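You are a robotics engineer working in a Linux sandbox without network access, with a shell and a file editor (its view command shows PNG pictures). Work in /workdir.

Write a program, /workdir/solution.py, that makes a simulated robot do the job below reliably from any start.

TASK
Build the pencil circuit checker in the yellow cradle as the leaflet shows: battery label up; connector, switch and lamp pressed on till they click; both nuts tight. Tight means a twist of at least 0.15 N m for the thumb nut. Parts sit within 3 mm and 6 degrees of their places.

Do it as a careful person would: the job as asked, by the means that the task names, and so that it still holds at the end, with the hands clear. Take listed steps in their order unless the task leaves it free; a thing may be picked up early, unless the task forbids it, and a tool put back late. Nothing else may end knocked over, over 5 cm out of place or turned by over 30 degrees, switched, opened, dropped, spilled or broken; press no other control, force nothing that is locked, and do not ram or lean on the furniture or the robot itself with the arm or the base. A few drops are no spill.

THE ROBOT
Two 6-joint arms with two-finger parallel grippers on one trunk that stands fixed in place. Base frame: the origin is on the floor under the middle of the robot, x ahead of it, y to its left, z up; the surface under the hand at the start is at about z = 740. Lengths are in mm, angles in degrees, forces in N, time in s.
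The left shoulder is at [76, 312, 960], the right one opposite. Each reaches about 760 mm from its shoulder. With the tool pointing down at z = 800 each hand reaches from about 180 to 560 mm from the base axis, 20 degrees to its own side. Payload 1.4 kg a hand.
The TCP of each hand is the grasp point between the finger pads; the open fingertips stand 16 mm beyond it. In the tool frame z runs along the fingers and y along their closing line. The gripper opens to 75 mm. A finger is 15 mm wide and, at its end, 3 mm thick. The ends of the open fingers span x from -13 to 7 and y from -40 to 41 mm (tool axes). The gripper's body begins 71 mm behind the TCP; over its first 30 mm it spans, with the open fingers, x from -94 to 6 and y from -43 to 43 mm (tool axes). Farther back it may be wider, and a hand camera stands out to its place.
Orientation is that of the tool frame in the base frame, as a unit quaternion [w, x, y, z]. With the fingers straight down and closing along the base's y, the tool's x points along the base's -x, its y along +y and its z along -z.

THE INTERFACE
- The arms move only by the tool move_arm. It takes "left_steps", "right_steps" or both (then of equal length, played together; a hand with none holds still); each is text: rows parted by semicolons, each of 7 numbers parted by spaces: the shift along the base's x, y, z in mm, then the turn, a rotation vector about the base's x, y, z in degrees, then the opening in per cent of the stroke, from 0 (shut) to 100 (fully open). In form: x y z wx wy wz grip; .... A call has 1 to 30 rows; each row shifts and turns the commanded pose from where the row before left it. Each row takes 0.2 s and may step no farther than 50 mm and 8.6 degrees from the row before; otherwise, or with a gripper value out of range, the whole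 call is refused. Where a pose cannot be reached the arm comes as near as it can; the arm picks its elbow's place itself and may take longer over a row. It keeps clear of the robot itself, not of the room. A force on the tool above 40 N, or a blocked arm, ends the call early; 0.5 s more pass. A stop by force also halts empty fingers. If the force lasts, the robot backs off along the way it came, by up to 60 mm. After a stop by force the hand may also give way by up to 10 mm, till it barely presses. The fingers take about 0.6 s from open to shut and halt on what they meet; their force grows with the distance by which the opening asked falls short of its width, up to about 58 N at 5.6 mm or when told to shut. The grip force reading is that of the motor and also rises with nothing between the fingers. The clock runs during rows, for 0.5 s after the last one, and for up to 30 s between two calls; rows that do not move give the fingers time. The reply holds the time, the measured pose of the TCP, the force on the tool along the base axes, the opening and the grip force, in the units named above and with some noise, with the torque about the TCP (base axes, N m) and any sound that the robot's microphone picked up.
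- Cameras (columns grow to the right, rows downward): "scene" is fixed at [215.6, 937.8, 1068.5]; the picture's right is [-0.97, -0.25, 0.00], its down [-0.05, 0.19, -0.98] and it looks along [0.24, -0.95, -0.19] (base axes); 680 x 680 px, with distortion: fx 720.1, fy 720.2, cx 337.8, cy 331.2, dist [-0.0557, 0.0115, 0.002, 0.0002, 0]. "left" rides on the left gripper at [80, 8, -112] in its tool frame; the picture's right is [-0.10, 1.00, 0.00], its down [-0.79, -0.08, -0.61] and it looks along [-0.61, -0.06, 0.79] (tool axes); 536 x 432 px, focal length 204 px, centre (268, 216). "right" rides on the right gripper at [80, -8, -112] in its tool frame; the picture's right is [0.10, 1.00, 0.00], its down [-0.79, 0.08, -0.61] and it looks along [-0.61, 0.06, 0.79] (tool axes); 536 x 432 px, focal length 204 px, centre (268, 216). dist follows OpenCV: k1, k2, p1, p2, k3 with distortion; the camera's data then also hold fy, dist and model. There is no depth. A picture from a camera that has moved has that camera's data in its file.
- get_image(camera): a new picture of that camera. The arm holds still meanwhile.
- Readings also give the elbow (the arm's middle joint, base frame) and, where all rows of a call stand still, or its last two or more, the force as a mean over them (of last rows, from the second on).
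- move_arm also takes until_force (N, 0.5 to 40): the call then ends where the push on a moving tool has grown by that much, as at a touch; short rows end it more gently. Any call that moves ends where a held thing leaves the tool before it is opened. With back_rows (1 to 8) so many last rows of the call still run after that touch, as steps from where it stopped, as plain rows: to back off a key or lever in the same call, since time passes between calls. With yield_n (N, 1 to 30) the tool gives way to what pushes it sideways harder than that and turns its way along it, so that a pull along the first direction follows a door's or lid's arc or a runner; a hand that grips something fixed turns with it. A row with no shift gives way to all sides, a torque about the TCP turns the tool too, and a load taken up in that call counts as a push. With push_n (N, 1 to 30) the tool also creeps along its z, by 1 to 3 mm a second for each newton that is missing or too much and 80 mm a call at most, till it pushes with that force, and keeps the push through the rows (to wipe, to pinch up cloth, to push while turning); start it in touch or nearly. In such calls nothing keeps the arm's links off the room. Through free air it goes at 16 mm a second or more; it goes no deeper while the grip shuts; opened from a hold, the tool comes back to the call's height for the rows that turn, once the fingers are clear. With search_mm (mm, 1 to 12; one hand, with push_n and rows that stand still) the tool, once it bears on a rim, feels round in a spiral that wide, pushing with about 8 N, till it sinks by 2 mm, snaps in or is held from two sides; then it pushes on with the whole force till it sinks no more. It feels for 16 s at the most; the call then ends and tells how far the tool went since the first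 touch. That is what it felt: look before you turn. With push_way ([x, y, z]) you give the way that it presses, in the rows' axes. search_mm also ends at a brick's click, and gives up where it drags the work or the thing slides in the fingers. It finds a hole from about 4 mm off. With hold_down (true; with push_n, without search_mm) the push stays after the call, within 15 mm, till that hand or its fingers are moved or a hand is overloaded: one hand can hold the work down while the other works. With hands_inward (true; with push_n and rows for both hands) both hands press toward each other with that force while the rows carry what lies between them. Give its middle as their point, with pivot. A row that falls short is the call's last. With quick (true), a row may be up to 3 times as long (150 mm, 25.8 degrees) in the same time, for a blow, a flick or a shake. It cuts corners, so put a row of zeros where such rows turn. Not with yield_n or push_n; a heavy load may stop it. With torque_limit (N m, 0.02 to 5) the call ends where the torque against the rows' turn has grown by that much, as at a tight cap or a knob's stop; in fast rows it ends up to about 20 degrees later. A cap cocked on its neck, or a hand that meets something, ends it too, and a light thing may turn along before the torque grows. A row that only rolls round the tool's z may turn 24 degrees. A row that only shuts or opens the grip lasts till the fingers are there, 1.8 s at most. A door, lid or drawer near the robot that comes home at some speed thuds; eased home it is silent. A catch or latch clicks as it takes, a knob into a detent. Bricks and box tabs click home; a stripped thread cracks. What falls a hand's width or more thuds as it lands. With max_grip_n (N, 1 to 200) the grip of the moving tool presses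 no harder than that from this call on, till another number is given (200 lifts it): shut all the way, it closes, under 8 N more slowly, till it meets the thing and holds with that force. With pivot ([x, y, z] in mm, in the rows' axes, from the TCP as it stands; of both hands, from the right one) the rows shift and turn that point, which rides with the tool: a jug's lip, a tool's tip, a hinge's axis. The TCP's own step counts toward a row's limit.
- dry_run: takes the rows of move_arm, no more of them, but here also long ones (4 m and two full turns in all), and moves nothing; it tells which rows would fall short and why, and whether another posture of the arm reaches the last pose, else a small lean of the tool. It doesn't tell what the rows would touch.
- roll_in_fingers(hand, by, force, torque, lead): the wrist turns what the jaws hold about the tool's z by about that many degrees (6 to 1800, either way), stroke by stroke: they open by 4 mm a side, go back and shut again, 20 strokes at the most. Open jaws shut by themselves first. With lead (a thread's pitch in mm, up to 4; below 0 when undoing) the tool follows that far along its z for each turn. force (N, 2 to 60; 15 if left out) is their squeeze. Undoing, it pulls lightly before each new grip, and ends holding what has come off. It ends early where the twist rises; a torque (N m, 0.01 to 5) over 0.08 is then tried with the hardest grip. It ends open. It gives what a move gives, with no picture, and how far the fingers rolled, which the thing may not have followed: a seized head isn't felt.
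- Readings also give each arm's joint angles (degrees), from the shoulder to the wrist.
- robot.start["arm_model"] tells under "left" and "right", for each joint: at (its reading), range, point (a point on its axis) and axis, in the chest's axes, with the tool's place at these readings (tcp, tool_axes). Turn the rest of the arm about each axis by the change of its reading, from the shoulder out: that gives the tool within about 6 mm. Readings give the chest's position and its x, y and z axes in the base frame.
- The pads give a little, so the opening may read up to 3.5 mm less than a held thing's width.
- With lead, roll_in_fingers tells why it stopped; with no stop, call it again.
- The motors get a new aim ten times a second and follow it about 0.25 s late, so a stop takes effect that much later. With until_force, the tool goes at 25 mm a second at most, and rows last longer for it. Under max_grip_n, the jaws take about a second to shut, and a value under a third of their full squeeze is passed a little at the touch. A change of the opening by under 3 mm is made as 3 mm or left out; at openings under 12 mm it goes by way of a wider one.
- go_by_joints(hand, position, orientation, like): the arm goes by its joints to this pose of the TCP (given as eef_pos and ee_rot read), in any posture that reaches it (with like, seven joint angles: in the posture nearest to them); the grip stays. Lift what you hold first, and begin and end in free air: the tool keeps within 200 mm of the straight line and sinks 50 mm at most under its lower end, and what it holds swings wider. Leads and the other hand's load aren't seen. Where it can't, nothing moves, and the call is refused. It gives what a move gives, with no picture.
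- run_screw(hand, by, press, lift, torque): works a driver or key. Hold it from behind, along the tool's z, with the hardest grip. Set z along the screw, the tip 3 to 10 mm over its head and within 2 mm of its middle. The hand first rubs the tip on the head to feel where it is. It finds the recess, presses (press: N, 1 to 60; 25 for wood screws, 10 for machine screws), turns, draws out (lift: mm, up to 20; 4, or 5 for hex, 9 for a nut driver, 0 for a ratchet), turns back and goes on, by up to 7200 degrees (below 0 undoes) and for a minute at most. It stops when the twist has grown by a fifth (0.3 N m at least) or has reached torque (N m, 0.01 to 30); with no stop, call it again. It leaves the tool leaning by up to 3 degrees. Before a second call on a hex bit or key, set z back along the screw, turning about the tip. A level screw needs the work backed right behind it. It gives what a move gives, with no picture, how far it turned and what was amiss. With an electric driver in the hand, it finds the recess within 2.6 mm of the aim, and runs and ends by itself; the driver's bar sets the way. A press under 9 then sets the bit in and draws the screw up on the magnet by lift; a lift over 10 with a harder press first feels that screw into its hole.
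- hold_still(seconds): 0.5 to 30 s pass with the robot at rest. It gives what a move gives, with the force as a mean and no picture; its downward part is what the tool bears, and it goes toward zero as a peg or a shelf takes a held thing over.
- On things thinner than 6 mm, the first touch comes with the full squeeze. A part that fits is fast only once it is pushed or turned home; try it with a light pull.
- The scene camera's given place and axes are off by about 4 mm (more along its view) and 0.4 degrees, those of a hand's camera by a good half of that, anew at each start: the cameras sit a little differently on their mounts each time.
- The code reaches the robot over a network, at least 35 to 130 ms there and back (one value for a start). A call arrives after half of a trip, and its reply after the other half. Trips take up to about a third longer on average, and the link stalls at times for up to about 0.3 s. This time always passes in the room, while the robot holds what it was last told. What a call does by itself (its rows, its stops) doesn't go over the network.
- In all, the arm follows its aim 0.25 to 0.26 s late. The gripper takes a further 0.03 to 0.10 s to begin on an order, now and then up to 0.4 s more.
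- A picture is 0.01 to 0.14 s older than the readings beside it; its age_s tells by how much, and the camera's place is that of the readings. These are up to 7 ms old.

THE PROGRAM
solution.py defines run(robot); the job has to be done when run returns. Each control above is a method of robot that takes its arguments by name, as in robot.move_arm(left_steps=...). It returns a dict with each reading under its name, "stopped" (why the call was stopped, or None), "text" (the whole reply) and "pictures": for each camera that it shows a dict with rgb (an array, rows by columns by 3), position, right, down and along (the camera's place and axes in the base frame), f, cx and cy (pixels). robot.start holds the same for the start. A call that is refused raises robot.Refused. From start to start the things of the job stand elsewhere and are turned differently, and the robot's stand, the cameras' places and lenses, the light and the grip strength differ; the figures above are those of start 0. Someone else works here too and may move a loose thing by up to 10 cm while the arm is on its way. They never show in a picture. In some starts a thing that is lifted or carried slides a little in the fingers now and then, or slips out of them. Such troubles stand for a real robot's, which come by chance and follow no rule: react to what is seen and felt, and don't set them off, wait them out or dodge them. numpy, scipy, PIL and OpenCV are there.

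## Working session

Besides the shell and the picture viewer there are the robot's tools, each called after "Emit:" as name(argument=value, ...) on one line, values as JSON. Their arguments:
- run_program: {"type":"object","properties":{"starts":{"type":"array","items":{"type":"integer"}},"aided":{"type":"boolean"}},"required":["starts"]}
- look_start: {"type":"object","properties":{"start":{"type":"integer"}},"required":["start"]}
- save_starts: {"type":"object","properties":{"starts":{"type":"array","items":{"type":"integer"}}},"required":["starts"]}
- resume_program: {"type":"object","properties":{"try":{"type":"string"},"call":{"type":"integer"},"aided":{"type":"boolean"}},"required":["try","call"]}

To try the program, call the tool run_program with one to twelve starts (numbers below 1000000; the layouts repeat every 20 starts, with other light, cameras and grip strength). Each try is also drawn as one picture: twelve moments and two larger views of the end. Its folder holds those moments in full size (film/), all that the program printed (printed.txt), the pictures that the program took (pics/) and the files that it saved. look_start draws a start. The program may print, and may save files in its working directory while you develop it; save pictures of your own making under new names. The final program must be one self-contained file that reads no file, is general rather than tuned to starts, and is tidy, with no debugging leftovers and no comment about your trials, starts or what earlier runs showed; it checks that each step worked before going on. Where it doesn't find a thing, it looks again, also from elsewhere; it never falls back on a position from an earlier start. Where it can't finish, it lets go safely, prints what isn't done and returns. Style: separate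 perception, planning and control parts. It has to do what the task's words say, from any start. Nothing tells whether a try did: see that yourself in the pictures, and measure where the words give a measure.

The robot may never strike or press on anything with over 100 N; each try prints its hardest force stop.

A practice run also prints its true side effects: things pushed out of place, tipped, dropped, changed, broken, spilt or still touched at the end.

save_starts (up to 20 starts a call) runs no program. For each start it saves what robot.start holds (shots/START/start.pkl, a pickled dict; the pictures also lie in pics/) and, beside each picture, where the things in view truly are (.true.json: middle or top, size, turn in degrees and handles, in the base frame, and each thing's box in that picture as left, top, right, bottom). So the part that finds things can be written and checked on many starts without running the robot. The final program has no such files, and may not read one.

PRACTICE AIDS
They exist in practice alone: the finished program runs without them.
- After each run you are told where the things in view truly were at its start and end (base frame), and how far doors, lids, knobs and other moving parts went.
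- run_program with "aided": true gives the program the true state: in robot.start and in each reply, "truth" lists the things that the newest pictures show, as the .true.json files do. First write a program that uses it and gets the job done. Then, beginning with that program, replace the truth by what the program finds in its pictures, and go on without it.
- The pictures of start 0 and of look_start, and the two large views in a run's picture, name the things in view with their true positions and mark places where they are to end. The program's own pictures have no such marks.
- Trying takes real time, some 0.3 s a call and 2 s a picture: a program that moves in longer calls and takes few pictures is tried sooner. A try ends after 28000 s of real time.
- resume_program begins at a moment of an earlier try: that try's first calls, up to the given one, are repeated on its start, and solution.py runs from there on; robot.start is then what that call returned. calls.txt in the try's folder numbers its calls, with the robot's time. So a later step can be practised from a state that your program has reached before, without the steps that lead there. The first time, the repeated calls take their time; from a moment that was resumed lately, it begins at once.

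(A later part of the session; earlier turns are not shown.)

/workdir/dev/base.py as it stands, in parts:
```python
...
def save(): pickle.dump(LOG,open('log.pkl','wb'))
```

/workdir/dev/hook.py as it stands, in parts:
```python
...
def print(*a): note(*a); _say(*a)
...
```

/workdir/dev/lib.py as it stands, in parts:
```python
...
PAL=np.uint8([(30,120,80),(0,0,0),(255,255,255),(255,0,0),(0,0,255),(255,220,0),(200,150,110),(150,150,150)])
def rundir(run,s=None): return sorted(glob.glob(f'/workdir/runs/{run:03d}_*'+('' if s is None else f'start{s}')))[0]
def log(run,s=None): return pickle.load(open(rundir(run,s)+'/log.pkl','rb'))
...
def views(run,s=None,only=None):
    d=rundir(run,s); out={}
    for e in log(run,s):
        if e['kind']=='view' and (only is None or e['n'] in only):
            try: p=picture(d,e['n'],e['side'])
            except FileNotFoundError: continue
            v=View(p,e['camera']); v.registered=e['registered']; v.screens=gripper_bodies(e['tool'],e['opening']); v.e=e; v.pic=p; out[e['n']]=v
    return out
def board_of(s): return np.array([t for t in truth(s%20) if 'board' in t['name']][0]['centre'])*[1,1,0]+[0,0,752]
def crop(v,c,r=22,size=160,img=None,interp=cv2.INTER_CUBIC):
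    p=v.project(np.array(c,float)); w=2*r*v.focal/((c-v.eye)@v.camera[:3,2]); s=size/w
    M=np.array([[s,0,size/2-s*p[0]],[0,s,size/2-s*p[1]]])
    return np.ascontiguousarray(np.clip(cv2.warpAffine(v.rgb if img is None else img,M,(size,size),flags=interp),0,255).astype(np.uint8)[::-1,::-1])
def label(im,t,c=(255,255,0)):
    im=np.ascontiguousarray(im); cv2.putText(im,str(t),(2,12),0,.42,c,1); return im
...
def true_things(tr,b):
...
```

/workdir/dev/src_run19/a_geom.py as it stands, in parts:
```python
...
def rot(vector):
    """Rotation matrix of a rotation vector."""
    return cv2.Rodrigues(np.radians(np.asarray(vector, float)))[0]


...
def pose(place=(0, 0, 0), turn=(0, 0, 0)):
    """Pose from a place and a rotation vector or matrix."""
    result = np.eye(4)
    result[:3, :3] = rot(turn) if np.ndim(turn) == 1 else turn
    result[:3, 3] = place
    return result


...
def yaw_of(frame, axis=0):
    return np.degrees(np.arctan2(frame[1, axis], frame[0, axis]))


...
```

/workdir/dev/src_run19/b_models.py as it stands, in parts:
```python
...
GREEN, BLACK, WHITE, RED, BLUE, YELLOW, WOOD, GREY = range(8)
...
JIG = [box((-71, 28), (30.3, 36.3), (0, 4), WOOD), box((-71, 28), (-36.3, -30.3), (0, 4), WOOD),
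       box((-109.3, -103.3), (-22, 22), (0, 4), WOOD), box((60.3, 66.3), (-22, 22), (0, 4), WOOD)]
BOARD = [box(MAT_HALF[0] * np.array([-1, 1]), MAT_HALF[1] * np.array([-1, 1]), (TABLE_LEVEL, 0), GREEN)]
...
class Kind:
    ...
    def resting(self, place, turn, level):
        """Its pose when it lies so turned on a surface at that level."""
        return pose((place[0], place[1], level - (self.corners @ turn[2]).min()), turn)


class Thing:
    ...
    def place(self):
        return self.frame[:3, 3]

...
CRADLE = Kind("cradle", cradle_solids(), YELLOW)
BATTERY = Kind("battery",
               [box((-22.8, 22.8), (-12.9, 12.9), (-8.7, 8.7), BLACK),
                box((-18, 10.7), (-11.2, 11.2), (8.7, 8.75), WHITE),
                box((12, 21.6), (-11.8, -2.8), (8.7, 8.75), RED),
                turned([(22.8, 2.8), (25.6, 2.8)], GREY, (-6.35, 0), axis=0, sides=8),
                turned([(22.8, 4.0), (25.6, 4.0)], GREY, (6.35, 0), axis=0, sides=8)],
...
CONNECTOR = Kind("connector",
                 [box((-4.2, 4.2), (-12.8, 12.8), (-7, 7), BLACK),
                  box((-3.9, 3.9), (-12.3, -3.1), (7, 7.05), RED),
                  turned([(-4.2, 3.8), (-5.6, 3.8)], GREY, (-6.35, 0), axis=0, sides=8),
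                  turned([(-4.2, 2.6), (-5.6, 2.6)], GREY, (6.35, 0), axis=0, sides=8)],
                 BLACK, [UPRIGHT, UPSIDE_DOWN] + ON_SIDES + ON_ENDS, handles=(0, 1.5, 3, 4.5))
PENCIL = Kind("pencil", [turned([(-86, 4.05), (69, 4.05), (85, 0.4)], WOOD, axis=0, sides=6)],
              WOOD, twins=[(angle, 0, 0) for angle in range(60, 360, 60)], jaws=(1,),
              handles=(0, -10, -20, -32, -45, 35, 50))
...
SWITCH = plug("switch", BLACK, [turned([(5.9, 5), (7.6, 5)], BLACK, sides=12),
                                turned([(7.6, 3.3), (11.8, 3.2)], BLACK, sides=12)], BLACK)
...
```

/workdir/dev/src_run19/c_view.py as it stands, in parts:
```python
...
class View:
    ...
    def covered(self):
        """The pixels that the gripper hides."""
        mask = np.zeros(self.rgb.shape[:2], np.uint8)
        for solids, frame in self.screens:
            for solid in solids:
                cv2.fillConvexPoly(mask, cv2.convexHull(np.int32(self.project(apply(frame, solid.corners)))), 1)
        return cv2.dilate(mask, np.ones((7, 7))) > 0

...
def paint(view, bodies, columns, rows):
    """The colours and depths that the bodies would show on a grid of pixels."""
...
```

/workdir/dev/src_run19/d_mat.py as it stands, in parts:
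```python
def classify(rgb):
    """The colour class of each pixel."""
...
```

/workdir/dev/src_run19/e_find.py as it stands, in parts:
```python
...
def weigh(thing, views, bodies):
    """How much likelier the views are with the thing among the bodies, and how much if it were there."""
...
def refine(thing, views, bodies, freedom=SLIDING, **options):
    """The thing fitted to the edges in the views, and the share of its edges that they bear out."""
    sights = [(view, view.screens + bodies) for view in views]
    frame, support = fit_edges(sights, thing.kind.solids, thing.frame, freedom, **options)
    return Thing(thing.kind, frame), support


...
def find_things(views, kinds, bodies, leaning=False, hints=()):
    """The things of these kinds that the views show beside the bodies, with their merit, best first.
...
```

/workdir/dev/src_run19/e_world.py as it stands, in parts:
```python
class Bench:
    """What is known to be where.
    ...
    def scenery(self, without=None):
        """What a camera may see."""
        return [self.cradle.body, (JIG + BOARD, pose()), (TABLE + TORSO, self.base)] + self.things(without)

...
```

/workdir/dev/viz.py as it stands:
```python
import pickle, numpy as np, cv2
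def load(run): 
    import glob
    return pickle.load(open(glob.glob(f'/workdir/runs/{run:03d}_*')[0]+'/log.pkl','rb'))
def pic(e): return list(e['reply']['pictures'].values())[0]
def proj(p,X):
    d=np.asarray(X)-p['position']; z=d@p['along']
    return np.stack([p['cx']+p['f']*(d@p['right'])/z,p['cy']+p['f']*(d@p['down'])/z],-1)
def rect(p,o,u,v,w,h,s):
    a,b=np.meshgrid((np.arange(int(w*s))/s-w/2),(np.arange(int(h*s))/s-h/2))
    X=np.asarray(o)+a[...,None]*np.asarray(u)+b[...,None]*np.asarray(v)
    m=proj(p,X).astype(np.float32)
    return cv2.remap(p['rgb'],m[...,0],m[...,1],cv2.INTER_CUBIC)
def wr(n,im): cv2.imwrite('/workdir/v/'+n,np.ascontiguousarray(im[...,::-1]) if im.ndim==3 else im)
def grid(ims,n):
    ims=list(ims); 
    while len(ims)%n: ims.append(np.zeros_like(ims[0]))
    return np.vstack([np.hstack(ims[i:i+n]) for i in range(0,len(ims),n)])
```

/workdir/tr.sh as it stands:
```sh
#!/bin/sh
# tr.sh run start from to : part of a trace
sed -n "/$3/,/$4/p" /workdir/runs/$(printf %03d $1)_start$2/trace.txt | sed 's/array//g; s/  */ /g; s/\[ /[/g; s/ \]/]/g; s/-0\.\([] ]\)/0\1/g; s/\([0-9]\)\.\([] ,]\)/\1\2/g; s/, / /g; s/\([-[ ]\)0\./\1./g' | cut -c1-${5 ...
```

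```bash
cd /workdir; grep "pinch" runs/019_start120/trace.txt | cut -c1-150; ./tr.sh 19 120 "#219 " "#227 look" 140 | head -18; echo; ./tr.sh 19 132 "strokes" "#310 look" 150 | grep -v "look" | head -32
```

```text
  pinch left [-24.2   32.91] [-27.26  34.69] [ 0.  0. -1.] [-0. -1. -0.]
 #219 t=300/731 l 3 [-.1 -.1 -4.2 0 0 0] g62 F [.0 .8 8.9] T [.06 -.28 .05] w 61.6 .1 
 #220 look [4.3 -1.5 34] off [.3 .5 1.3 0 -.1 0] 
 lowered -1.0 [-.37 -.25 -5.63 .12 .09 .05] 5.6
 #221 t=301/736 l 4 [0 0 0 0 0 0] g62 F [-1.9 1.5 8.7] T [.05 -.3 .04] w 61.6 .2 
 #222 look [4.3 -1.7 34.1] off [.4 .6 1.3 -.1 -.1 .1] 
 lowered -1.0 [-.41 -.12 -5.65 .37 .05 -.02] 5.7
 CAUGHT at 4.7 spot [.2 -1] landed [.61 -.88] lead [-.34 .31]
connector: it keeps catching on the way down
 #223 t=302/740 l 2 [0 0 0 0 0 0] g67 F [-2.08 1.04 7.41] T [.01 -.16 -.01] w 65.8 .0 
 #224 t=304/743 l 6 [-.4 -.3 34.4 -.6 0 0] g67 F [.1 .1 -3.2] T [.0 -.04 .01] w 65.8 .0 
 #225 t=316/761 l 30 [-15.4 -8.4 13.8 14.9 -28.4 -101.6] g75 F [1.0 -1.3 -1.3] T [-.01 .05 .01] w 66.4 .1 
 #226 t=317/764 l 1 [0 0 0 0 0 0] g75 F [1.19 -.58 -1.14] T [-.02 .02 -.03] w 66.4 .0 
 #227 look [-15.1 -9.8 73.2] off [.5 1.4 -.4 0 .2 .1] 

 strokes left [0 0 -1] 235
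 #320 t=477/1075 r 30 [-97.1 -514.7 119.3 -4.1 3.6 -149.8] g34 F [-1.3 .4 -.6] T [.01 -.03 -.02] w 33.6 .0 
 #321 t=478/1076 r 1 [0 0 0 0 0 0] g34 F [-.65 .41 -.43] T [-.01 .01 .02] w 33.6 .1 
 #322 t=485/1083 l 29 [112.1 -379.3 -132.9 -1.8 1.3 79.8] g33 F [-.06 .32 .04] T [.0 -.01 .01] w 33.3 .0 
 #324 t=487/1086 l 4 [-.9 -.8 -19.1 .2 .2 .6] g33 F [-.7 .2 .9] T [.0 .02 -.01] w 33.3 .1 
 straddle 47.7 [-1.1 .41 -1.74 .17 .14 .01] .49
 #326 t=488/1089 l 2 [-1.1 .4 -1.8 .2 .1 0] g33 F [.9 -1.1 .9] T [.01 .05 .0] w 33.3 .1 
 straddle 47.8 [.45 .65 .32 -.05 -.14 -.28] .47
 #328 t=490/1093 l 2 [0 0 0 0 0 0] g0 {'max_grip_n': 12.0} F [.52 -.17 1.86] T [.03 .04 .0] w 21.0 12.5 
 #329 t=494/1104 l 11 [2.2 -.4 -.5 -.7 -2.4 -235.1] g0 {'quick': True 'torque_limit': .1} F [.5 -1.5 1.8] T [.01 .0 .04] w 20.4 10.1 
 #330 t=495/1106 l 2 [0 0 0 0 0 0] g33 F [.74 -.84 -.41] T [.01 -.02 .03] w 33.6 .1 
 #331 t=498/1110 l 12 [-1.5 1.1 0 .5 2.3 235.1] g33 {'quick': True} F [.6 -.4 -.2] T [.01 .0 -.03] w 33.6 .1 
 straddle 44.7 [-.17 -1.44 1.16 -.63 -.37 -.27] .52
 #333 t=500/1115 l 2 [0 0 0 0 0 0] g0 {'max_grip_n': 12.0} F [1.49 -.69 .01] T [.0 .12 .02] w 21.0 11.3 
 #334 t=504/1125 l 11 [1.6 -1.8 -.8 -.8 -2.6 -235.2] g0 {'quick': True 'torque_limit': .1} F [.2 -1.8 2.6] T [.09 .13 .01] w 19.9 14.6 
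 #335 t=506/1127 l 2 [0 0 0 0 0 0] g33 F [.82 -1.11 .22] T [.02 .0 .02] w 32.8 .1 
 #336 t=509/1130 l 12 [-1.4 1.3 -.1 .4 2.4 235.1] g33 {'quick': True} F [1.2 -1.1 -1.3] T [.04 .03 -.02] w 32.8 .0 
 straddle 45.8 [.43 -.7 3.15 -.09 -.17 -.23] .25
 #338 t=510/1132 l 2 [0 -.7 2 -.1 -.1 -.2] g33 F [-.3 .7 -.7] T [-.04 -.04 -.01] w 32.8 .0 
 straddle 46.5 [-.09 -.21 2.78 -.01 -.03 -.21] .27
 #340 t=511/1135 l 2 [-.2 0 1.9 0 0 -.1] g33 F [.2 .4 -.3] T [-.01 -.02 -.01] w 32.8 .0 
 straddle 46.5 [.44 1.33 .37 .08 .11 -.02] .28
 #342 t=513/1139 l 2 [0 0 0 0 0 0] g0 {'max_grip_n': 12.0} F [-.25 .2 -.23] T [.0 .01 -.04] w 20.7 12.9 
 #343 t=517/1150 l 11 [2.2 0 -.8 -.4 -2.5 -235] g0 {'quick': True 'torque_limit': .1} F [1.8 -1.5 -2.0] T [.01 .03 .06] w 19.9 8.9 
 #344 t=518/1153 l 2 [0 0 0 0 0 0] g33 F [.88 -.65 -.57] T [.0 -.05 .01] w 33.0 .1 
 #345 t=521/1156 l 12 [-1.5 1.1 .1 .4 2.5 235] g33 {'quick': True} F [.9 -.8 -.4] T [.0 -.01 .01] w 33.0 .0 
 straddle 44.2 [-.63 -.48 -.41 -.07 -.23 .16] .13
 #347 t=524/1161 l 2 [0 0 0 0 0 0] g0 {'max_grip_n': 12.0} F [.46 .08 -.11] T [-.01 -.02 -.04] w 20.7 12.4 
 #348 t=527/1171 l 11 [1.5 -1.2 -1.4 -.3 -2.8 -234.9] g0 {'quick': True 'torque_limit': .1} F [1.1 -1.2 .6] T [.06 .08 .04] w 19.9 8.3 
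 #349 t=528/1173 l 2 [0 0 0 0 0 0] g33 F [-.37 -.03 .04] T [.02 -.01 .03] w 33.0 .1 
 #350 t=531/1175 l 12 [-1.7 1 0 .2 2.6 235] g33 {'quick': True} F [1.4 -.5 -.7] T [.02 .01 .01] w 33.0 .1 
 straddle 46.5 [.35 -1.51 1.29 .06 .09 -.02] .38
```

```bash
cd /workdir; export OMP_NUM_THREADS=1; cat dev/tru.py | head -12; ./tr.sh 19 120 "CAUGHT at 0.0" "weights con" 130 | grep -v " look\|seat" | sed -n 4,22p; echo; ./tr.sh 19 132 "#296 " "#319 look" 130 | grep -v "look\|seat\|recheck\|watch" | head -26
```

```text
import pickle,sys,json,numpy as np
# tru.py run start name from to : true place of a part (mat frame of the start) at each view where it changed
run,start,name=sys.argv[1:4]; a,b=(list(map(int,sys.argv[4:]))+[9999])[:2] if len(sys.argv)>4 else (0,9999)
L=pickle.load(open(f'/workdir/runs/{int(run):03d}_start{start}/log.pkl','rb')); last=[]
V=[e for e in L if e['kind']=='view' and e['truth']]
things=lambda e: e['truth']['things'] if isinstance(e['truth'],dict) else e['truth']
board=next(np.r_[t['centre'][:2],752] for e in V for t in things(e) if 'work board' in t['name'])
for e in V:
    if a<=e['n']<=b:
        for t in things(e):
            p=np.array(t['centre'])-board
            if name in t['name'] and all(np.abs(p-q).max()>0.45 for q in last[-3:]):
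 watch [31.79 -.98 17.07] in hand [0 .12 -.06 -.03 .75 .03] .25
 line up [-.31 .17 -.92 -.04 -.01 .19]
 #97 t=173/448 l 3 [-.2 .2 -4.3 0 0 .2] g18 F [-.8 1.5 -.4] T [.01 .02 .0] w 24.6 56.9 
 watch [31.36 -.65 12.93] in hand [0 .18 .63 -.09 .05 .12] .45
 lowered -1.0 [1.01 -.07 .21 -.06 -.12 .16] -.2
 #99 t=174/453 l 5 [-9.9 -.7 -2.1 .2 1.9 -.6] g18 F [2.02 -.37 3.26] T [.04 -.01 .02] w 24.6 57.4 
 press 2.5 [.5 .01 1.35 -.06 -.18 .12]
 #101 t=176/459 l 4 [-8.7 -.5 -1.8 .1 1.8 -.4] g18 F [1.72 .34 2.74] T [.06 -.03 -.01] w 24.6 57.5 
 press 5.0 [1.26 .04 1.12 -.06 -.02 .14]
 #103 t=178/463 l 4 [16.1 1.2 4.9 -.3 -3.7 1] g18 F [-2.8 1.5 -.3] T [-.03 -.03 .05] w 24.6 57.4 
 watch [30.5 -1.09 13.49] in hand [0 .11 .32 -.21 .07 .3] .53
 #105 t=179/467 l 2 [0 0 0 0 0 0] g38 F [.88 -.53 -.11] T [.0 -.03 -.03] w 37.6 .1 
 #106 t=181/468 l 5 [-.9 .9 25.8 .1 0 0] g38 F [-.4 -.5 -.8] T [-.01 -.05 .01] w 37.6 .0 
 FITTED connector [-1.78 -.5 0 0 0 -.08] False
 weights con .69/730

 #296 t=444/995 r 10 [.1 -.5 -.1 .1 .3 0] g14 F [.3 .1 1.3] T [-.02 .0 -.01] w 20.7 46.5 
 line up [.71 -.71 .94 .2 0 .02]
 #298 t=446/1003 r 10 [.2 -.4 .5 .2 .1 .1] g14 F [-1.8 -1.7 .4] T [-.05 -.02 -.02] w 20.7 46.2 
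 line up [-.21 -.78 -.38 .02 .4 -.08]
 #300 t=448/1009 r 3 [.3 -.7 -4 0 .3 -.1] g14 F [-1.1 -1.2 .1] T [-.03 .01 -.03] w 20.7 46.2 
 lowered 2.6 [-.38 .37 .01 .33 .3 .01] .1
 #302 t=450/1014 r 3 [-.2 .2 -3.5 .2 .2 0] g14 F [.5 1.0 1.8] T [-.07 -.06 -.04] w 20.7 45.8 
 lowered -1.0 [-1.11 .98 -.57 .4 .69 .16] .7
 CAUGHT at .0 spot [0 0] landed [1.11 -.98] lead [-.56 .49]
 #304 t=451/1019 r 2 [-.4 .3 4 .1 .2 0] g14 F [-.8 -1.5 -2.2] T [.04 -.11 -.03] w 20.7 46.7 
 #305 t=453/1025 r 10 [0 0 -.5 0 0 0] g14 F [-.6 -.3 1.8] T [.06 .01 -.03] w 20.7 46.1 
 line up [-.99 1.18 -.2 .21 .67 .03]
 #307 t=456/1033 r 10 [-.6 1 -.2 .2 .6 .1] g14 F [.4 -.1 2.1] T [.09 .03 .03] w 20.7 46.5 
 line up [-1.82 .98 .01 .31 .46 .08]
 #309 t=459/1039 r 10 [-1.6 1.2 .1 .3 .4 .2] g14 F [-.7 .2 .2] T [.02 -.03 -.02] w 20.7 45.8 
 line up [.88 -.63 .17 -.01 .28 -.22]
 #311 t=462/1046 r 10 [.9 -.9 .1 0 .2 -.2] g14 F [.5 -.6 .3] T [.04 -.1 -.01] w 20.7 46.1 
 line up [-.16 .76 .22 .26 .14 -.12]
 #313 t=465/1053 r 10 [-.4 .7 .2 .2 .2 0] g14 F [.5 -.2 -1.4] T [.02 -.11 -.05] w 20.7 45.4 
 line up [-1.08 -.53 -.22 -.04 .1 .09]
 #315 t=467/1059 r 3 [-.4 -.4 -3.7 0 .1 0] g14 F [-1.1 -1.5 2.5] T [.15 .03 .0] w 20.7 45.5 
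 lowered -1.0 [-.44 -.75 -2.94 -.12 .37 .1] 3.0
 #317 t=468/1064 r 2 [0 0 0 0 0 0] g34 F [-.28 -.55 1.15] T [-.04 .0 -.01] w 33.6 .0 
 #318 t=470/1065 r 5 [.6 -1.3 31.1 0 0 -.1] g34 F [.8 .0 -.9] T [.01 -.01 .01] w 33.6 .1 
```

```bash
cd /workdir; export OMP_NUM_THREADS=1; python3 dev/tru.py 19 120 "battery" 96 222 | cut -c1-100 | head -14;  ./tr.sh 19 120 "pinch" "CAUGHT" 110 | grep "line up\|lowered" | head -8; cat > /tmp/v.py <<'E'
exec(open('/workdir/dev/lib.py').read())
vs=views(19,120,only=range(105,124)); print(list(vs))
ks=list(vs)
wr('a.png',grid([label(crop(vs[k],np.array([10,0,16.]),48,400),k) for k in (ks[0],ks[3],ks[-1])],3))
E
python3 /tmp/v.py
```

```text
96 [-1.  0. 14.] [26.0, 18.0, 49.0] -90.0
96 [32. -1. 17.] [26.0, 14.0, 10.0] -90.0
98 [31. -1. 13.] [26.0, 14.0, 10.0] -90.0
100 [-2.  0. 15.] [26.0, 18.0, 49.0] -90.0
100 [30. -1. 12.] [26.0, 14.0, 10.0] -90.0
102 [-2. -1. 15.] [26.0, 18.0, 49.0] -90.0
102 [29. -1. 13.] [26.0, 14.0, 10.0] -90.0
104 [-2. -1. 14.] [26.0, 18.0, 49.0] -90.0
104 [30. -1. 13.] [26.0, 14.0, 10.0] -89.0
107 [30. -1. 12.] [26.0, 14.0, 10.0] -89.0
121 [31. -1. 12.] [26.0, 14.0, 10.0] -89.0
123 [-2. -1. 14.] [26.0, 18.0, 49.0] -90.0
130 [32. -2. 12.] [26.0, 14.0, 10.0] -89.0
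145 [33. -2. 12.] [26.0, 14.0, 10.0] -89.0
 line up [-.92 .22 -.28 .13 -.02 -.49]
 line up [-.46 -.45 .56 .16 .2 -.19]
 line up [-.3 -.37 -.65 .12 -.15 -.12]
 lowered 11.8 [-1.17 0 -.48 .16 -.04 -.11] .5
 lowered 7.5 [.39 -.64 .52 .08 -.24 -.12] -.5
 lowered 3.2 [-.91 -.4 -1.61 .09 .1 -.11] 1.6
 lowered -1.0 [-.97 -.35 -5.67 .1 .14 -.11] 5.7
 lowered -1.0 [-1.06 -.32 -5.39 .29 .28 -.12] 5.4
[107, 109, 111, 113, 115, 117, 119, 121, 123]
```

View /workdir/v/a.png

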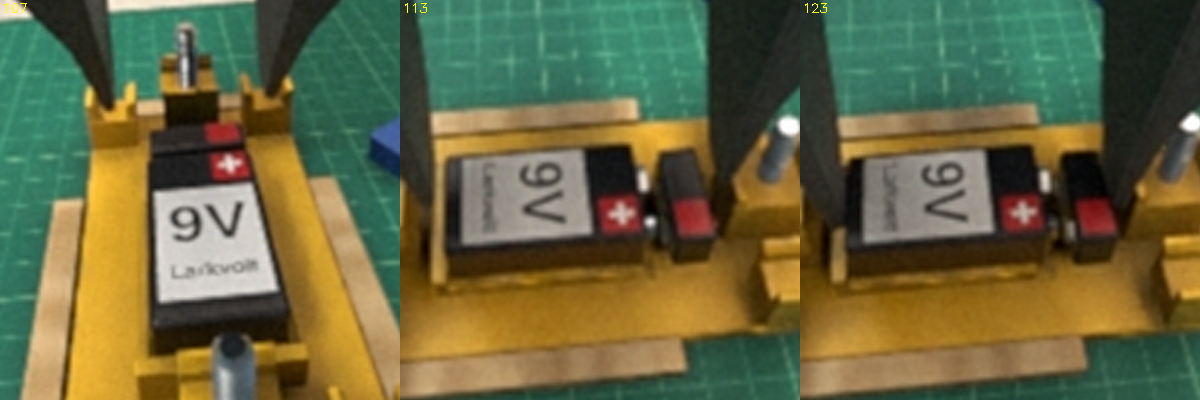

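```bash
cd /workdir; export OMP_NUM_THREADS=1; cat > dev/t14.py <<'E'
exec(open('/workdir/dev/lib.py').read())
import re
note=lambda *a:None
for d in sorted(glob.glob('/workdir/runs/01[89]_*')):
    run,s=int(d.split('/')[-1][:3]),int(d.split('start')[-1])
    T=open(d+'/trace.txt').read()
    if '  pinch' not in T: continue
    rest=T.split('  pinch')[1]; faces=[float(x) for x in re.findall(r'-?\d+\.\d*',rest)[:2]]
    ns=[int(x) for x in re.findall(r'#(\d+) look',rest)[:3]]
    vs=views(run,s,only=ns); b=board_of(s); B=Bench(); B.base=pose(-b)
    v=vs[ns[0]]; tr={t['name']:np.array(t['centre'])-b for t in v.e['truth']}
    out=[]
    for n in ns[:2]:
        bat=Thing(BATTERY,pose((-3,0,13.7))); con=Thing(CONNECTOR,pose((30,0,12))); B.fitted=[bat,con]
        for t in (bat,con):
            f,su=refine(t,[vs[n]],B.scenery(t)); t.frame=f.frame; out.append('%.1f,%.1f(%.2f)'%(*t.place[:2],su))
    print(run,s,'est %.1f %.1f'%(faces[0]+22.8,faces[1]-4.2),'true',tr['kit battery'][:2]-(1.4,0),tr['battery connector']+(.7,0,0),*out,'caught',rest.split('STEP')[0].count('CAUGHT'))
E
python3 dev/t14.py | sed 's/  */ /g'
```

```text
18 120 est -3.8 27.8 true [-3.4 -1. ] [28.7 0. 13. ] -3.9,-0.9(0.51) 28.6,0.5(0.45) -3.8,-0.8(0.45) 28.7,0.6(0.37) caught 0
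18 121 est -2.9 27.9 true [-4.4 0. ] [28.7 0. 13. ] -3.7,-0.5(0.48) 28.9,0.4(0.43) -3.6,-0.5(0.49) 29.1,0.3(0.44) caught 0
18 123 est -2.7 28.4 true [-4.4 0. ] [28.7 1. 13. ] -3.7,0.4(0.54) 29.0,1.4(0.42) -3.5,0.4(0.47) 29.1,0.8(0.30) caught 0
18 124 est -3.8 28.5 true [-4.4 0. ] [29.7 0. 13. ] -3.7,0.3(0.51) 29.4,1.2(0.43) -3.6,0.3(0.49) 29.4,1.0(0.42) caught 0
18 125 est -4.0 28.2 true [-4.4 0. ] [28.7 0. 13. ] -3.8,-0.4(0.62) 29.3,-1.4(0.53) -3.8,-0.4(0.61) 29.4,-1.4(0.48) caught 0
18 126 est -3.8 28.6 true [-4.4 -1. ] [29.7 -1. 13. ] -3.8,-0.5(0.61) 29.5,-1.2(0.59) -3.6,-0.5(0.58) 29.5,-1.2(0.59) caught 0
18 127 est -3.8 28.5 true [-3.4 0. ] [29.7 -1. 13. ] -3.6,-0.7(0.41) 29.6,0.1(0.47) -3.4,-0.8(0.37) 29.6,0.2(0.49) caught 0
18 128 est -3.9 28.6 true [-3.4 -1. ] [29.7 -1. 13. ] -3.3,-0.6(0.48) 29.2,-0.1(0.42) -3.2,-0.6(0.46) 29.2,-0.1(0.48) caught 1
18 131 est -3.2 29.0 true [-3.4 0. ] [29.7 0. 13. ] -3.3,-0.2(0.55) 29.4,1.2(0.48) -3.2,-0.1(0.50) 29.5,0.9(0.39) caught 2
18 132 est -3.7 28.2 true [-3.4 0. ] [28.7 0. 13. ] -3.4,0.1(0.62) 29.3,-0.7(0.55) -3.5,0.1(0.59) 29.3,-0.8(0.50) caught 0
18 133 est -4.1 28.4 true [-4.4 0. ] [28.7 0. 13. ] -3.9,-0.0(0.59) 29.4,-0.6(0.50) -3.6,0.0(0.57) 29.3,-0.6(0.49) caught 0
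18 134 est -3.2 29.4 true [-3.4 0. ] [30.7 0. 13. ] -3.2,-0.3(0.46) 29.9,0.6(0.40) -3.1,-0.5(0.52) 29.8,0.9(0.41) caught 0
19 120 est -1.4 28.7 true [-3.4 -1. ] [30.7 -1. 12. ] -3.8,-0.9(0.50) 30.5,-0.8(0.50) -3.7,-0.9(0.48) 30.6,-0.7(0.47) caught 10
19 128 est -4.0 28.6 true [-3.4 -1. ] [28.7 -1. 13. ] -3.5,-0.7(0.49) 29.2,0.1(0.40) -3.4,-0.7(0.47) 29.1,0.1(0.37) caught 0
19 132 est -4.2 28.9 true [-4.4 0. ] [29.7 0. 13. ] -3.8,-0.4(0.62) 29.8,-1.1(0.54) -3.6,-0.3(0.57) 29.7,-1.1(0.59) caught 0
19 134 est -3.0 28.5 true [-4.4 0. ] [28.7 0. 13. ] -3.7,-0.4(0.44) 28.9,1.4(0.40) -3.5,-0.5(0.47) 29.0,1.4(0.42) caught 0
19 142 est -3.9 28.2 true [-4.4 0. ] [29.7 0. 13. ] -3.6,0.4(0.45) 29.4,-0.6(0.41) -3.8,0.3(0.43) 29.4,-1.1(0.40) caught 0
19 149 est -3.9 29.1 true [-4.4 0. ] [29.7 0. 13. ] -3.7,-0.2(0.63) 29.6,-0.6(0.57) -3.6,-0.2(0.60) 29.6,-0.5(0.55) caught 0
19 155 est -3.0 27.7 true [-4.4 0. ] [28.7 0. 13. ] -3.6,-0.3(0.51) 28.8,0.3(0.49) -3.4,-0.3(0.46) 28.9,0.4(0.43) caught 0
19 156 est -3.6 28.7 true [-3.4 0. ] [29.7 0. 13. ] -3.5,-0.5(0.42) 29.1,1.1(0.40) -3.5,-0.4(0.42) 29.2,1.2(0.32) caught 0
19 157 est -4.0 28.1 true [-3.4 -1. ] [28.7 -1. 13. ] -3.6,-0.8(0.51) 28.9,-0.5(0.45) -3.4,-0.8(0.45) 29.0,-0.3(0.43) caught 0
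19 158 est -3.3 28.7 true [-3.4 0. ] [29.7 0. 13. ] -3.2,-0.2(0.57) 29.7,-0.9(0.52) -3.2,-0.2(0.58) 29.6,-0.8(0.52) caught 0
19 159 est -3.5 28.7 true [-3.4 0. ] [29.7 0. 13. ] -3.4,-0.4(0.49) 29.2,0.4(0.42) -3.3,-0.4(0.47) 29.2,0.5(0.39) caught 0
```

```bash
cd /workdir; export OMP_NUM_THREADS=1; ./tr.sh 19 142 "FITTED lamp" "STEP" 200 | grep "look\|weights"; for f in runs/019_start{128,134,149,150,156,157,158,159}/trace.txt; do grep weights $f | tail -1 | sed 's/  */ /g; s/ 0\./ ./g' | cut -c9-170; done; ./tr.sh 19 155 "#1 " "no switch" 200 | grep "found switch\|weights" | sed -n 1,3p | cut -c1-100;  ./tr.sh 19 155 "STEP switch" "no switch" 200 | grep "found\|NOT" | head -8
```

```text
 #665 look [-15.3 11.5 75.9] off [-.7 .8 -.1 .1 .1 .2] 
 weights bat -.14/3265 con .19/518 pen .43/1409 pen .17/1139 cla .50/2305 cla .79/8804 thu 1.13/1502 thu 1.07/3519 swi 1.17/237 lam 1.08/1956
 #667 look [-12.9 16.7 69.7] off [1 -1.9 -.3 -.1 0 -.1] 
 weights bat -.01/6165
 bat .92/4506 con .71/618 pen .95/1614 pen .72/1702 cla .76/2169 cla .91/8771 thu 1.08/1774 thu 1.02/3502 swi 1.62/81 lam 1.18/1588
 bat .86/4422 con .66/604 pen .99/1618 pen .58/1712 cla .71/2357 cla .76/8608 thu 1.09/1843 thu 1.06/3375 swi 1.37/64 lam 1.15/1491
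 bat .86/4564 con .68/622 pen 1.03/1772 pen .96/1499 cla .78/2325 cla .89/8070 thu 1.04/1330 thu 1.06/3424 swi .82/101 lam 1.20/1534
 bat .89/4337 con .78/615 pen 1.09/1627 pen .96/1614 cla .80/2704 cla .91/8523 thu .95/1833 thu 1.06/3607 swi 1.88/91 lam 1.20/1562
 bat .92/4463 con .68/624 pen 1.05/1700 pen .89/1596 cla .66/2584 cla .84/9161 thu 1.05/1912 thu 1.06/3820 swi 1.28/81 lam 1.14/1651
 bat .86/4647 con .67/616 pen 1.05/1766 pen .74/1663 cla .68/2475 cla .92/8770 thu 1.07/1919 thu 1.09/3545 swi 1.74/77 lam 1.15/1634
 bat .93/4365 con .79/592 pen 1.04/1612 pen .84/1546 cla .71/2480 cla .88/8173 thu .99/1829 thu 1.04/3365 swi 1.88/74 lam 1.06/1490
 bat .89/4435 con .75/606 pen 1.02/1571 pen .78/1592 cla .69/2295 cla .81/8359 thu 1.03/1869 thu 1.00/3414 swi 1.48/67 lam 1.15/1497
 weights
 found switch 1.23 [3.91 -356.69 -4.15] [0 1 0] -20
 weights thu .49/1061 pen 1.12/19017 thu .97/2168 pen 1.18/21533 cla .00/0 lam .00/0 cla .99/4161 co
 found switch 1.36 [3.96 -356.72 -4.15] [0 1 0] -20
 found switch .84 [288.63 48.42 -2.15] [-1 0 0] -8
 found switch 1.24 [4.51 -357.11 -4.15] [0 1 0] -25
 found switch .70 [268.71 25.11 -2.15] [-1 0 0] -3
 found switch .49 [-59.61 412.74 -2.15] [-1 0 0] 147
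 found switch 1.32 [4.01 -356.82 -4.15] [0 1 0] -20
 found switch .90 [289.2 50.43 -2.15] [-1 0 0] 3
 found switch 1.37 [4.16 -356.71 -4.15] [0 1 0] -20
```

```bash
cd /workdir; export OMP_NUM_THREADS=1; ./tr.sh 19 155 "STEP switch" "weights" 100 | grep "look\|weights" | head -4; ./tr.sh 19 155 "weights lam" "STEP" 100 | head -3; cat > /tmp/v.py <<'E'
exec(open('/workdir/dev/lib.py').read())
import re
vs=views(19,142,only=(665,667)); ims=[]
v=vs[665]; c=np.array([0,0,16.]); ims+=[crop(v,c,60,260),crop(v,c,60,260,PAL[v.colours],cv2.INTER_NEAREST)]
ns=[int(x) for x in re.findall(r'#(\d+) look',open(rundir(19,155)+'/trace.txt').read().split('STEP switch')[1])]
vs=views(19,155,only=ns); c=np.array([4,-356.7,-4])
for v in vs.values(): ims+=[crop(v,c,30,260),crop(v,c,30,260,PAL[v.colours],cv2.INTER_NEAREST)]
wr('a.png',grid(ims,4))
E
python3 /tmp/v.py
```

```text
 weights lam .00/0
 #515 look [2.2 -346.9 90.8] off [1 1.8 .3 .2 -.2 .2] 
 #517 look [3.2 -345.8 86.5] off [.3 .8 .2 .1 -.1 0] 
 #519 look [10.1 -348.9 86.4] off [.6 1.8 .1 -.1 -.2 .1] 
 weights lam .00/0
STEP switch
 weights lam 1.01/5114
```

View /workdir/v/a.png

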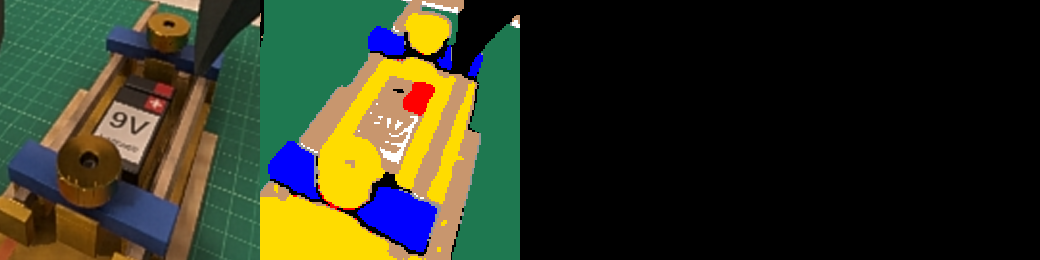

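```bash
cd /workdir; export OMP_NUM_THREADS=1; cat > dev/t15.py <<'E'
exec(open('/workdir/dev/lib.py').read())
rows=[]
for d in sorted(glob.glob('/workdir/runs/01[689]_*')):
    run,s=int(d.split('/')[-1][:3]),int(d.split('start')[-1])
    try: vs=views(run,s,only=range(45))
    except Exception: continue
    for side in ('left','right'):
        M=[];Wh=[];Y=[]
        for v in vs.values():
            if v.e['side']!=side or not v.registered: continue
            col,dep=paint(v,[(CRADLE.solids+JIG+BOARD,pose())],np.arange(0,536,2),np.arange(0,432,2)); ok=~v.covered[::2,::2]; rgb=v.rgb[::2,::2]
            for L,c in ((M,GREEN),(Wh,WHITE),(Y,YELLOW)): L.append(rgb[(cv2.erode(np.uint8(col==c),np.ones((3,3)))>0)&ok])
        m,w,y=[np.median(np.vstack(L),0) for L in (M,Wh,Y)]
        rows.append([s+.5*(side=='right'),*m,*w,*y])
A=np.array(rows); A=A[np.unique(A[:,0],return_index=True)[1]]; np.save('/tmp/col.npy',A)
L=np.log(A[:,1:]).reshape(-1,3,3); C=L[:,:,[0,2]]-L[:,:,1:2]
print(len(A),'mean',np.exp(L.mean(0)).round(),'\nstd chroma',C.std(0).ravel(),'bright',L[:,:,1].std(0))
for k in (0,1):
    p=np.polyfit(C[:,0,k],C[:,1,k],1); print(k,p,'resid',(C[:,1,k]-np.polyval(p,C[:,0,k])).std().round(3),'white range',C[:,1,k].min().round(2),C[:,1,k].max().round(2))
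print('bright resid',(L[:,1,1]-L[:,0,1]).std(),A[:,2].min(),A[:,2].max()); print(A[np.floor(A[:,0])==142])
vs=views(19,155,only=(515,517,519)); c=np.array([4,-356.7,-4]); ims=[]
for v in vs.values(): ims+=[crop(v,c,30,200),crop(v,c,30,200,PAL[v.colours],cv2.INTER_NEAREST)]
wr('a.png',grid(ims,6))
E
python3 dev/t15.py
```

```text
64 mean [[ 47. 110.  89.]
 [218. 210. 194.]
 [167. 124.  37.]] 
std chroma [0.04 0.03 0.03 0.03 0.03 0.14] bright [0.1  0.13 0.16]
0 [0.48 0.45] resid 0.021 white range -0.03 0.14
1 [0.74 0.08] resid 0.018 white range -0.14 -0.0
bright resid 0.11084081234744374 86.0 166.0
[[142.   76.  166.  130.  255.  255.  253.  239.  174.   48. ]
 [142.5  49.  100.   74.  241.  209.  181.  185.  125.   37. ]]
```

View /workdir/v/a.png

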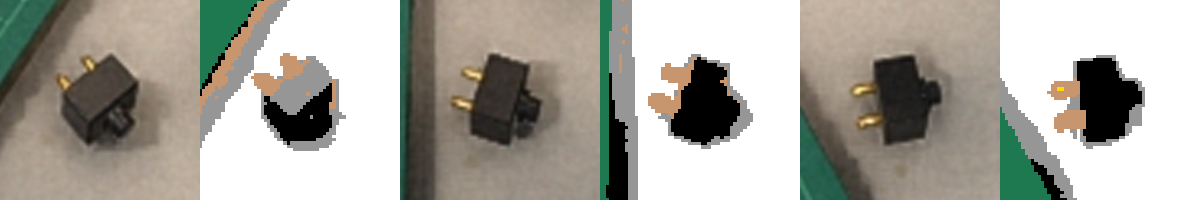

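```bash
cd /workdir; export OMP_NUM_THREADS=1; cat > /tmp/d.py <<'E'
exec(open('/workdir/dev/lib.py').read())
note=print
vs=list(views(19,155,only=(515,517,519)).values()); B=Bench(); B.base=pose(-board_of(155))
h=Thing(SWITCH,SWITCH.resting((3.9,-356.7),rot((0,0,-20))@rot((90,0,0)),-12))
_r=rated
def rated(t,v,b,l=False):
    f=_r(t,v,b,l); 
    if l or f.colouring>.8: print(l,'%.0f %.2f %.2f'%f[:3],f.thing.place,f.thing.frame[2,:3],'%.0f'%yaw_of(f.thing.frame))
    return f
print([(m,t.place) for m,t in find_things(vs,[SWITCH],B.scenery(),True,[h])])
for v in vs: f=_r(h,[v],B.scenery()); print(v.registered,f[:3],f.thing.place)
E
python3 /tmp/d.py | tail -14 | cut -c1-150 &
cat > dev/t16.py <<'E'
exec(open('/workdir/dev/lib.py').read())
def bal(rgb,p):
    g=classify(rgb[::2,::2])==GREEN
    if g.sum()<500: return rgb
    l=np.log(np.median(rgb[::2,::2][g],0)/(47,110,89))
    return rgb*np.float32(np.exp(-(l-l[1])*p[:3]-p[3]*l[1]+p[4]*np.array([-.04,0,.08])))
PS=[(0,0,0,0,0),(.6,0,.8,0,0),(.6,0,.8,.5,0),(.6,0,.8,1,0),(1,0,1,.5,0),(.6,0,.8,.5,.5),(.6,0,.8,.5,1)]
R=collections.defaultdict(list)
for d in sorted(glob.glob('/workdir/runs/01[89]_*')):
    run,s=int(d.split('/')[-1][:3]),int(d.split('start')[-1])
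    if (run,s) in ((19,120),(19,132),(18,132),(19,155)): continue
    ns=[e['n'] for e in log(run,s) if e['kind']=='view']; ns=[n for n in ns if n<=667] if s==142 else ns
    b=board_of(s)
    for v in views(run,s,only=ns[:12:2]+ns[-2:]).values():
        B=Bench(); B.base=pose(-b); B.loose=[Thing(k,pose(f[:3,3]) if k is PENCIL and abs(f[1,3])<30 else f) for k,f in true_things(v.e['truth'],b)]
        res=[]
        for p in PS:
            v.__dict__['colours']=classify(bal(v.rgb,np.array(p))); res.append([weigh(t,[v],B.scenery(t)) for t in B.loose])
        for t,r in zip(B.loose,np.array(res).transpose(1,0,2) if B.loose else []):
            if r[0,1]>300: R[t.kind.name].append(r[:,0]/r[:,1])
for k,r in R.items(): r=np.array(r); print(k[:5],len(r),'mean',r.mean(0),'q3',np.quantile(r,.03,axis=0))
E
python3 dev/t16.py; wait
```

```text
True 358 0.77 0.26 [51.57  5.12 32.63] [0.01 0.28 0.96] 162
True 381 0.79 0.27 [51.99  5.31 32.27] [-0.03 -0.29  0.96] -13
True 408 0.78 0.26 [50.73  6.   33.56] [-0.13  0.25  0.96] 151
True 409 0.84 0.20 [58.08 23.94 28.12] [ 0.08  0.99 -0.12] 136
True 328 0.71 0.21 [287.65  48.41  -2.03] [-0.99  0.09  0.09] 49
True 353 0.73 0.26 [286.5   47.37  -1.71] [-0.99  0.03  0.13] 108
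True 329 0.69 0.25 [287.33  46.44  -3.37] [-0.99 -0.04 -0.11] -58
True 337 0.73 0.28 [288.39  48.45  -4.76] [-0.05  0.99  0.16] 88
True 292 0.54 0.23 [277.86  40.24   3.92] [ 0.18 -0.23  0.96] 103
True -689 -0.17 0.03 [ -58.29 -331.27   -1.66] [-0.99 -0.13  0.  ] 96
[(np.float64(1.358275473352304), array([   3.96, -356.72,   -4.15])), (np.float64(1.2545240911363662), array([56.87, 18.11, 28.85])), (np.float64(0.82
True (np.float64(893.6640622679745), np.float64(0.6209545464218937), np.float64(0.5721439869199986)) [   4.27 -356.64   -4.15]
True (np.float64(1468.8511998538543), np.float64(1.1252727314524906), np.float64(0.5556408430499596)) [   4.43 -356.8    -4.15]
True (np.float64(1624.30423149235), np.float64(1.263199958062235), np.float64(0.5090077159275236)) [   3.95 -356.73   -4.15]
penci 292 mean [0.97 0.99 1.   1.   0.99 0.93 0.8 ] q3 [0.49 0.5  0.5  0.5  0.5  0.44 0.35]
clamp 264 mean [0.9  0.9  0.9  0.9  0.9  0.94 0.96] q3 [0.66 0.66 0.66 0.66 0.64 0.71 0.76]
conne 79 mean [0.69 0.7  0.7  0.7  0.69 0.73 0.75] q3 [0.31 0.45 0.44 0.44 0.4  0.51 0.52]
thumb 207 mean [1.02 1.02 1.02 1.03 1.03 1.   0.96] q3 [0.65 0.67 0.68 0.68 0.68 0.6  0.53]
switc 54 mean [0.88 0.89 0.91 0.92 0.91 0.9  0.89] q3 [0.11 0.16 0.37 0.54 0.39 0.32 0.32]
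lamp 91 mean [1.07 1.08 1.09 1.09 1.09 1.08 1.06] q3 [0.76 0.78 0.79 0.79 0.79 0.76 0.71]
batte 107 mean [0.9  0.91 0.91 0.92 0.91 0.92 0.92] q3 [0.48 0.51 0.51 0.51 0.52 0.55 0.57]
```

```bash
cd /workdir; cat > dev/caught.sh <<'E'
for d in /workdir/runs/$(printf %03d $1)_*; do echo -n "${d##*start}: "; grep -E "^STEP|CAUGHT|^  pinch" $d/trace.txt | awk '/STEP/{s=substr($0,6,9)} /pinch/{s="pinch"} /CAUGHT/{printf "%s%s ", (s==p?"":" " s "@"), $3; p=s}' | cut -c1-200; echo; done | grep -v '^$'
E
sh dev/caught.sh 19; ./tr.sh 19 156 "plan pencil" "keeps catching" 230 | grep "plan\|gripped\|CAUGHT\|lowered" | head -11;  grep -h "FITTED.*nut" -B12 runs/01[89]_*/trace.txt | grep "lowered -1" | awk '{print $NF}' | sort -n | tr '\n' ' '
```

```text
120:  connector@0.0  pinch@4.4 4.7 4.8 4.6 4.8 4.7 4.8 4.7 4.8 4.7 
128: 
132:  far thumb@0.0  battery@2.9 3.0 3.1 
134:  connector@0.0 
142: 
149:  battery@4.4 
150: 
155: 
156:  right pen@2.5 3.0 3.3 2.9 3.1 3.3 3.3 3.7 3.2 2.8 2.3  left penc@3.4 4.1 4.2 3.5 3.6 3.0 
157:  battery@0.0 
158:  connector@2.7 2.7 2.7 
159: 
 plan pencil True inf None
 plan pencil True 14.6 ('right' 'open 21/8' ([0  0  12.7]) 'pick z,x' ([0 -0 -1]) ([-1 0 0]) 'put' ([29.96 -22.94 19]) ([0 0 1]) ([0 0 -1]) ([-1 -0 0]))
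 gripped [-.62 .31 -1.61 0 -.02 .14] before [-.83 -.17 -1.61 -.11 -.02 .03]
 lowered 4.0 [.34 1.3 .12 -.13 -.18 -.21] .2
 lowered -1.0 [.43 .63 -2.72 -.66 -.44 -.12] 3.4
 lowered -1.0 [.56 .67 -2.79 -.78 -.42 -.11] 3.5
 CAUGHT at 2.5 spot [0 0] landed [-.56 -.67] lead [.28 .34]
 lowered 2.0 [.43 .28 -.18 -.1 -.26 -.01] .6
 lowered -1.0 [.61 .42 -2.9 -.26 -.35 .01] 3.4
 lowered -1.0 [.68 .44 -3.07 -.31 -.59 0] 4.0
 CAUGHT at 3.0 spot [0 .2] landed [-.68 -.24] lead [.62 .56]
-1.2 -0.4 -0.2 -0.2 -0.1 -0.1 -0.1 -0.1 -0.0 0.0 0.1 0.2 0.2 0.2 0.3 0.3 0.3 0.4 0.4 0.4 0.5 0.5 0.5 0.6 0.6 0.6 0.6 0.6 0.7 0.7 0.8 0.8 0.8 0.9 0.9 1.0 1.0 1.1 1.1 1.1 1.3 1.4 1.5 1.8 3.0 
```

```bash
cd /workdir; diff -rq src dev/src_run19; n=$(grep -B8 "CAUGHT at 2.5" runs/019_start156/trace.txt | grep look | head -1 | sed 's/ *#//; s/ .*//'); echo $n; python3 dev/tru.py 19 156 "probe pencil" $((n-14)) $((n+4)) | grep -v " 175\| 125" | cut -c1-60 | head -8; ./tr.sh 19 156 "#$((n-14)) " "#$((n+1)) " 110 | grep "look\|watch" | head -14
```

```text
136
128 [ -2. 126.  18.] [7.0, 8.0, 172.0] -77.0
130 [ 31. -21.  38.] [7.0, 8.0, 172.0] -41.0
132 [ 31. -23.  28.] [7.0, 8.0, 172.0] -39.0
134 [ 31. -24.  22.] [7.0, 8.0, 172.0] -47.0
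136 [ 31. -24.  19.] [7.0, 8.0, 172.0] 135.0
 #122 look [.7 124.5 64.8] off [1 -.5 .3 -.1 -.3 -.1] 
 #124 look [-3.3 124.8 41.6] off [-.6 .8 -.3 .1 -.2 .2] 
 #126 look [-2.8 125.3 30.3] off [-.6 .4 .4 -.1 -.1 .1] 
 #128 look [-2.5 125.2 28.6] off [-.4 .4 0 -.1 -.1 0] 
 #130 look [30.9 -21.6 49.5] off [.8 -.7 .6 0 -.2 -.1] 
 watch [31.55 -21.32 38.51] in hand [0 .02 .12 .44 .58 -.03] .57
 #132 look [30.9 -23.1 38.7] off [-.6 1.5 -.1 0 -.1 .2] 
 watch [31.6 -22.84 28.36] in hand [0 .01 .7 .4 .32 .03] .56
 #134 look [30.4 -24.7 33.4] off [.1 .5 .2 0 -.1 .1] 
 watch [31.02 -24.47 23.67] in hand [0 -.05 1.12 .41 .3 -.01] .60
 #136 look [30.3 -24 30] off [.7 -.7 .8 .1 -.1 -.2] 
 watch [30.93 -23.77 20.72] in hand [0 -.09 1.26 .31 .24 -.02] .58
```

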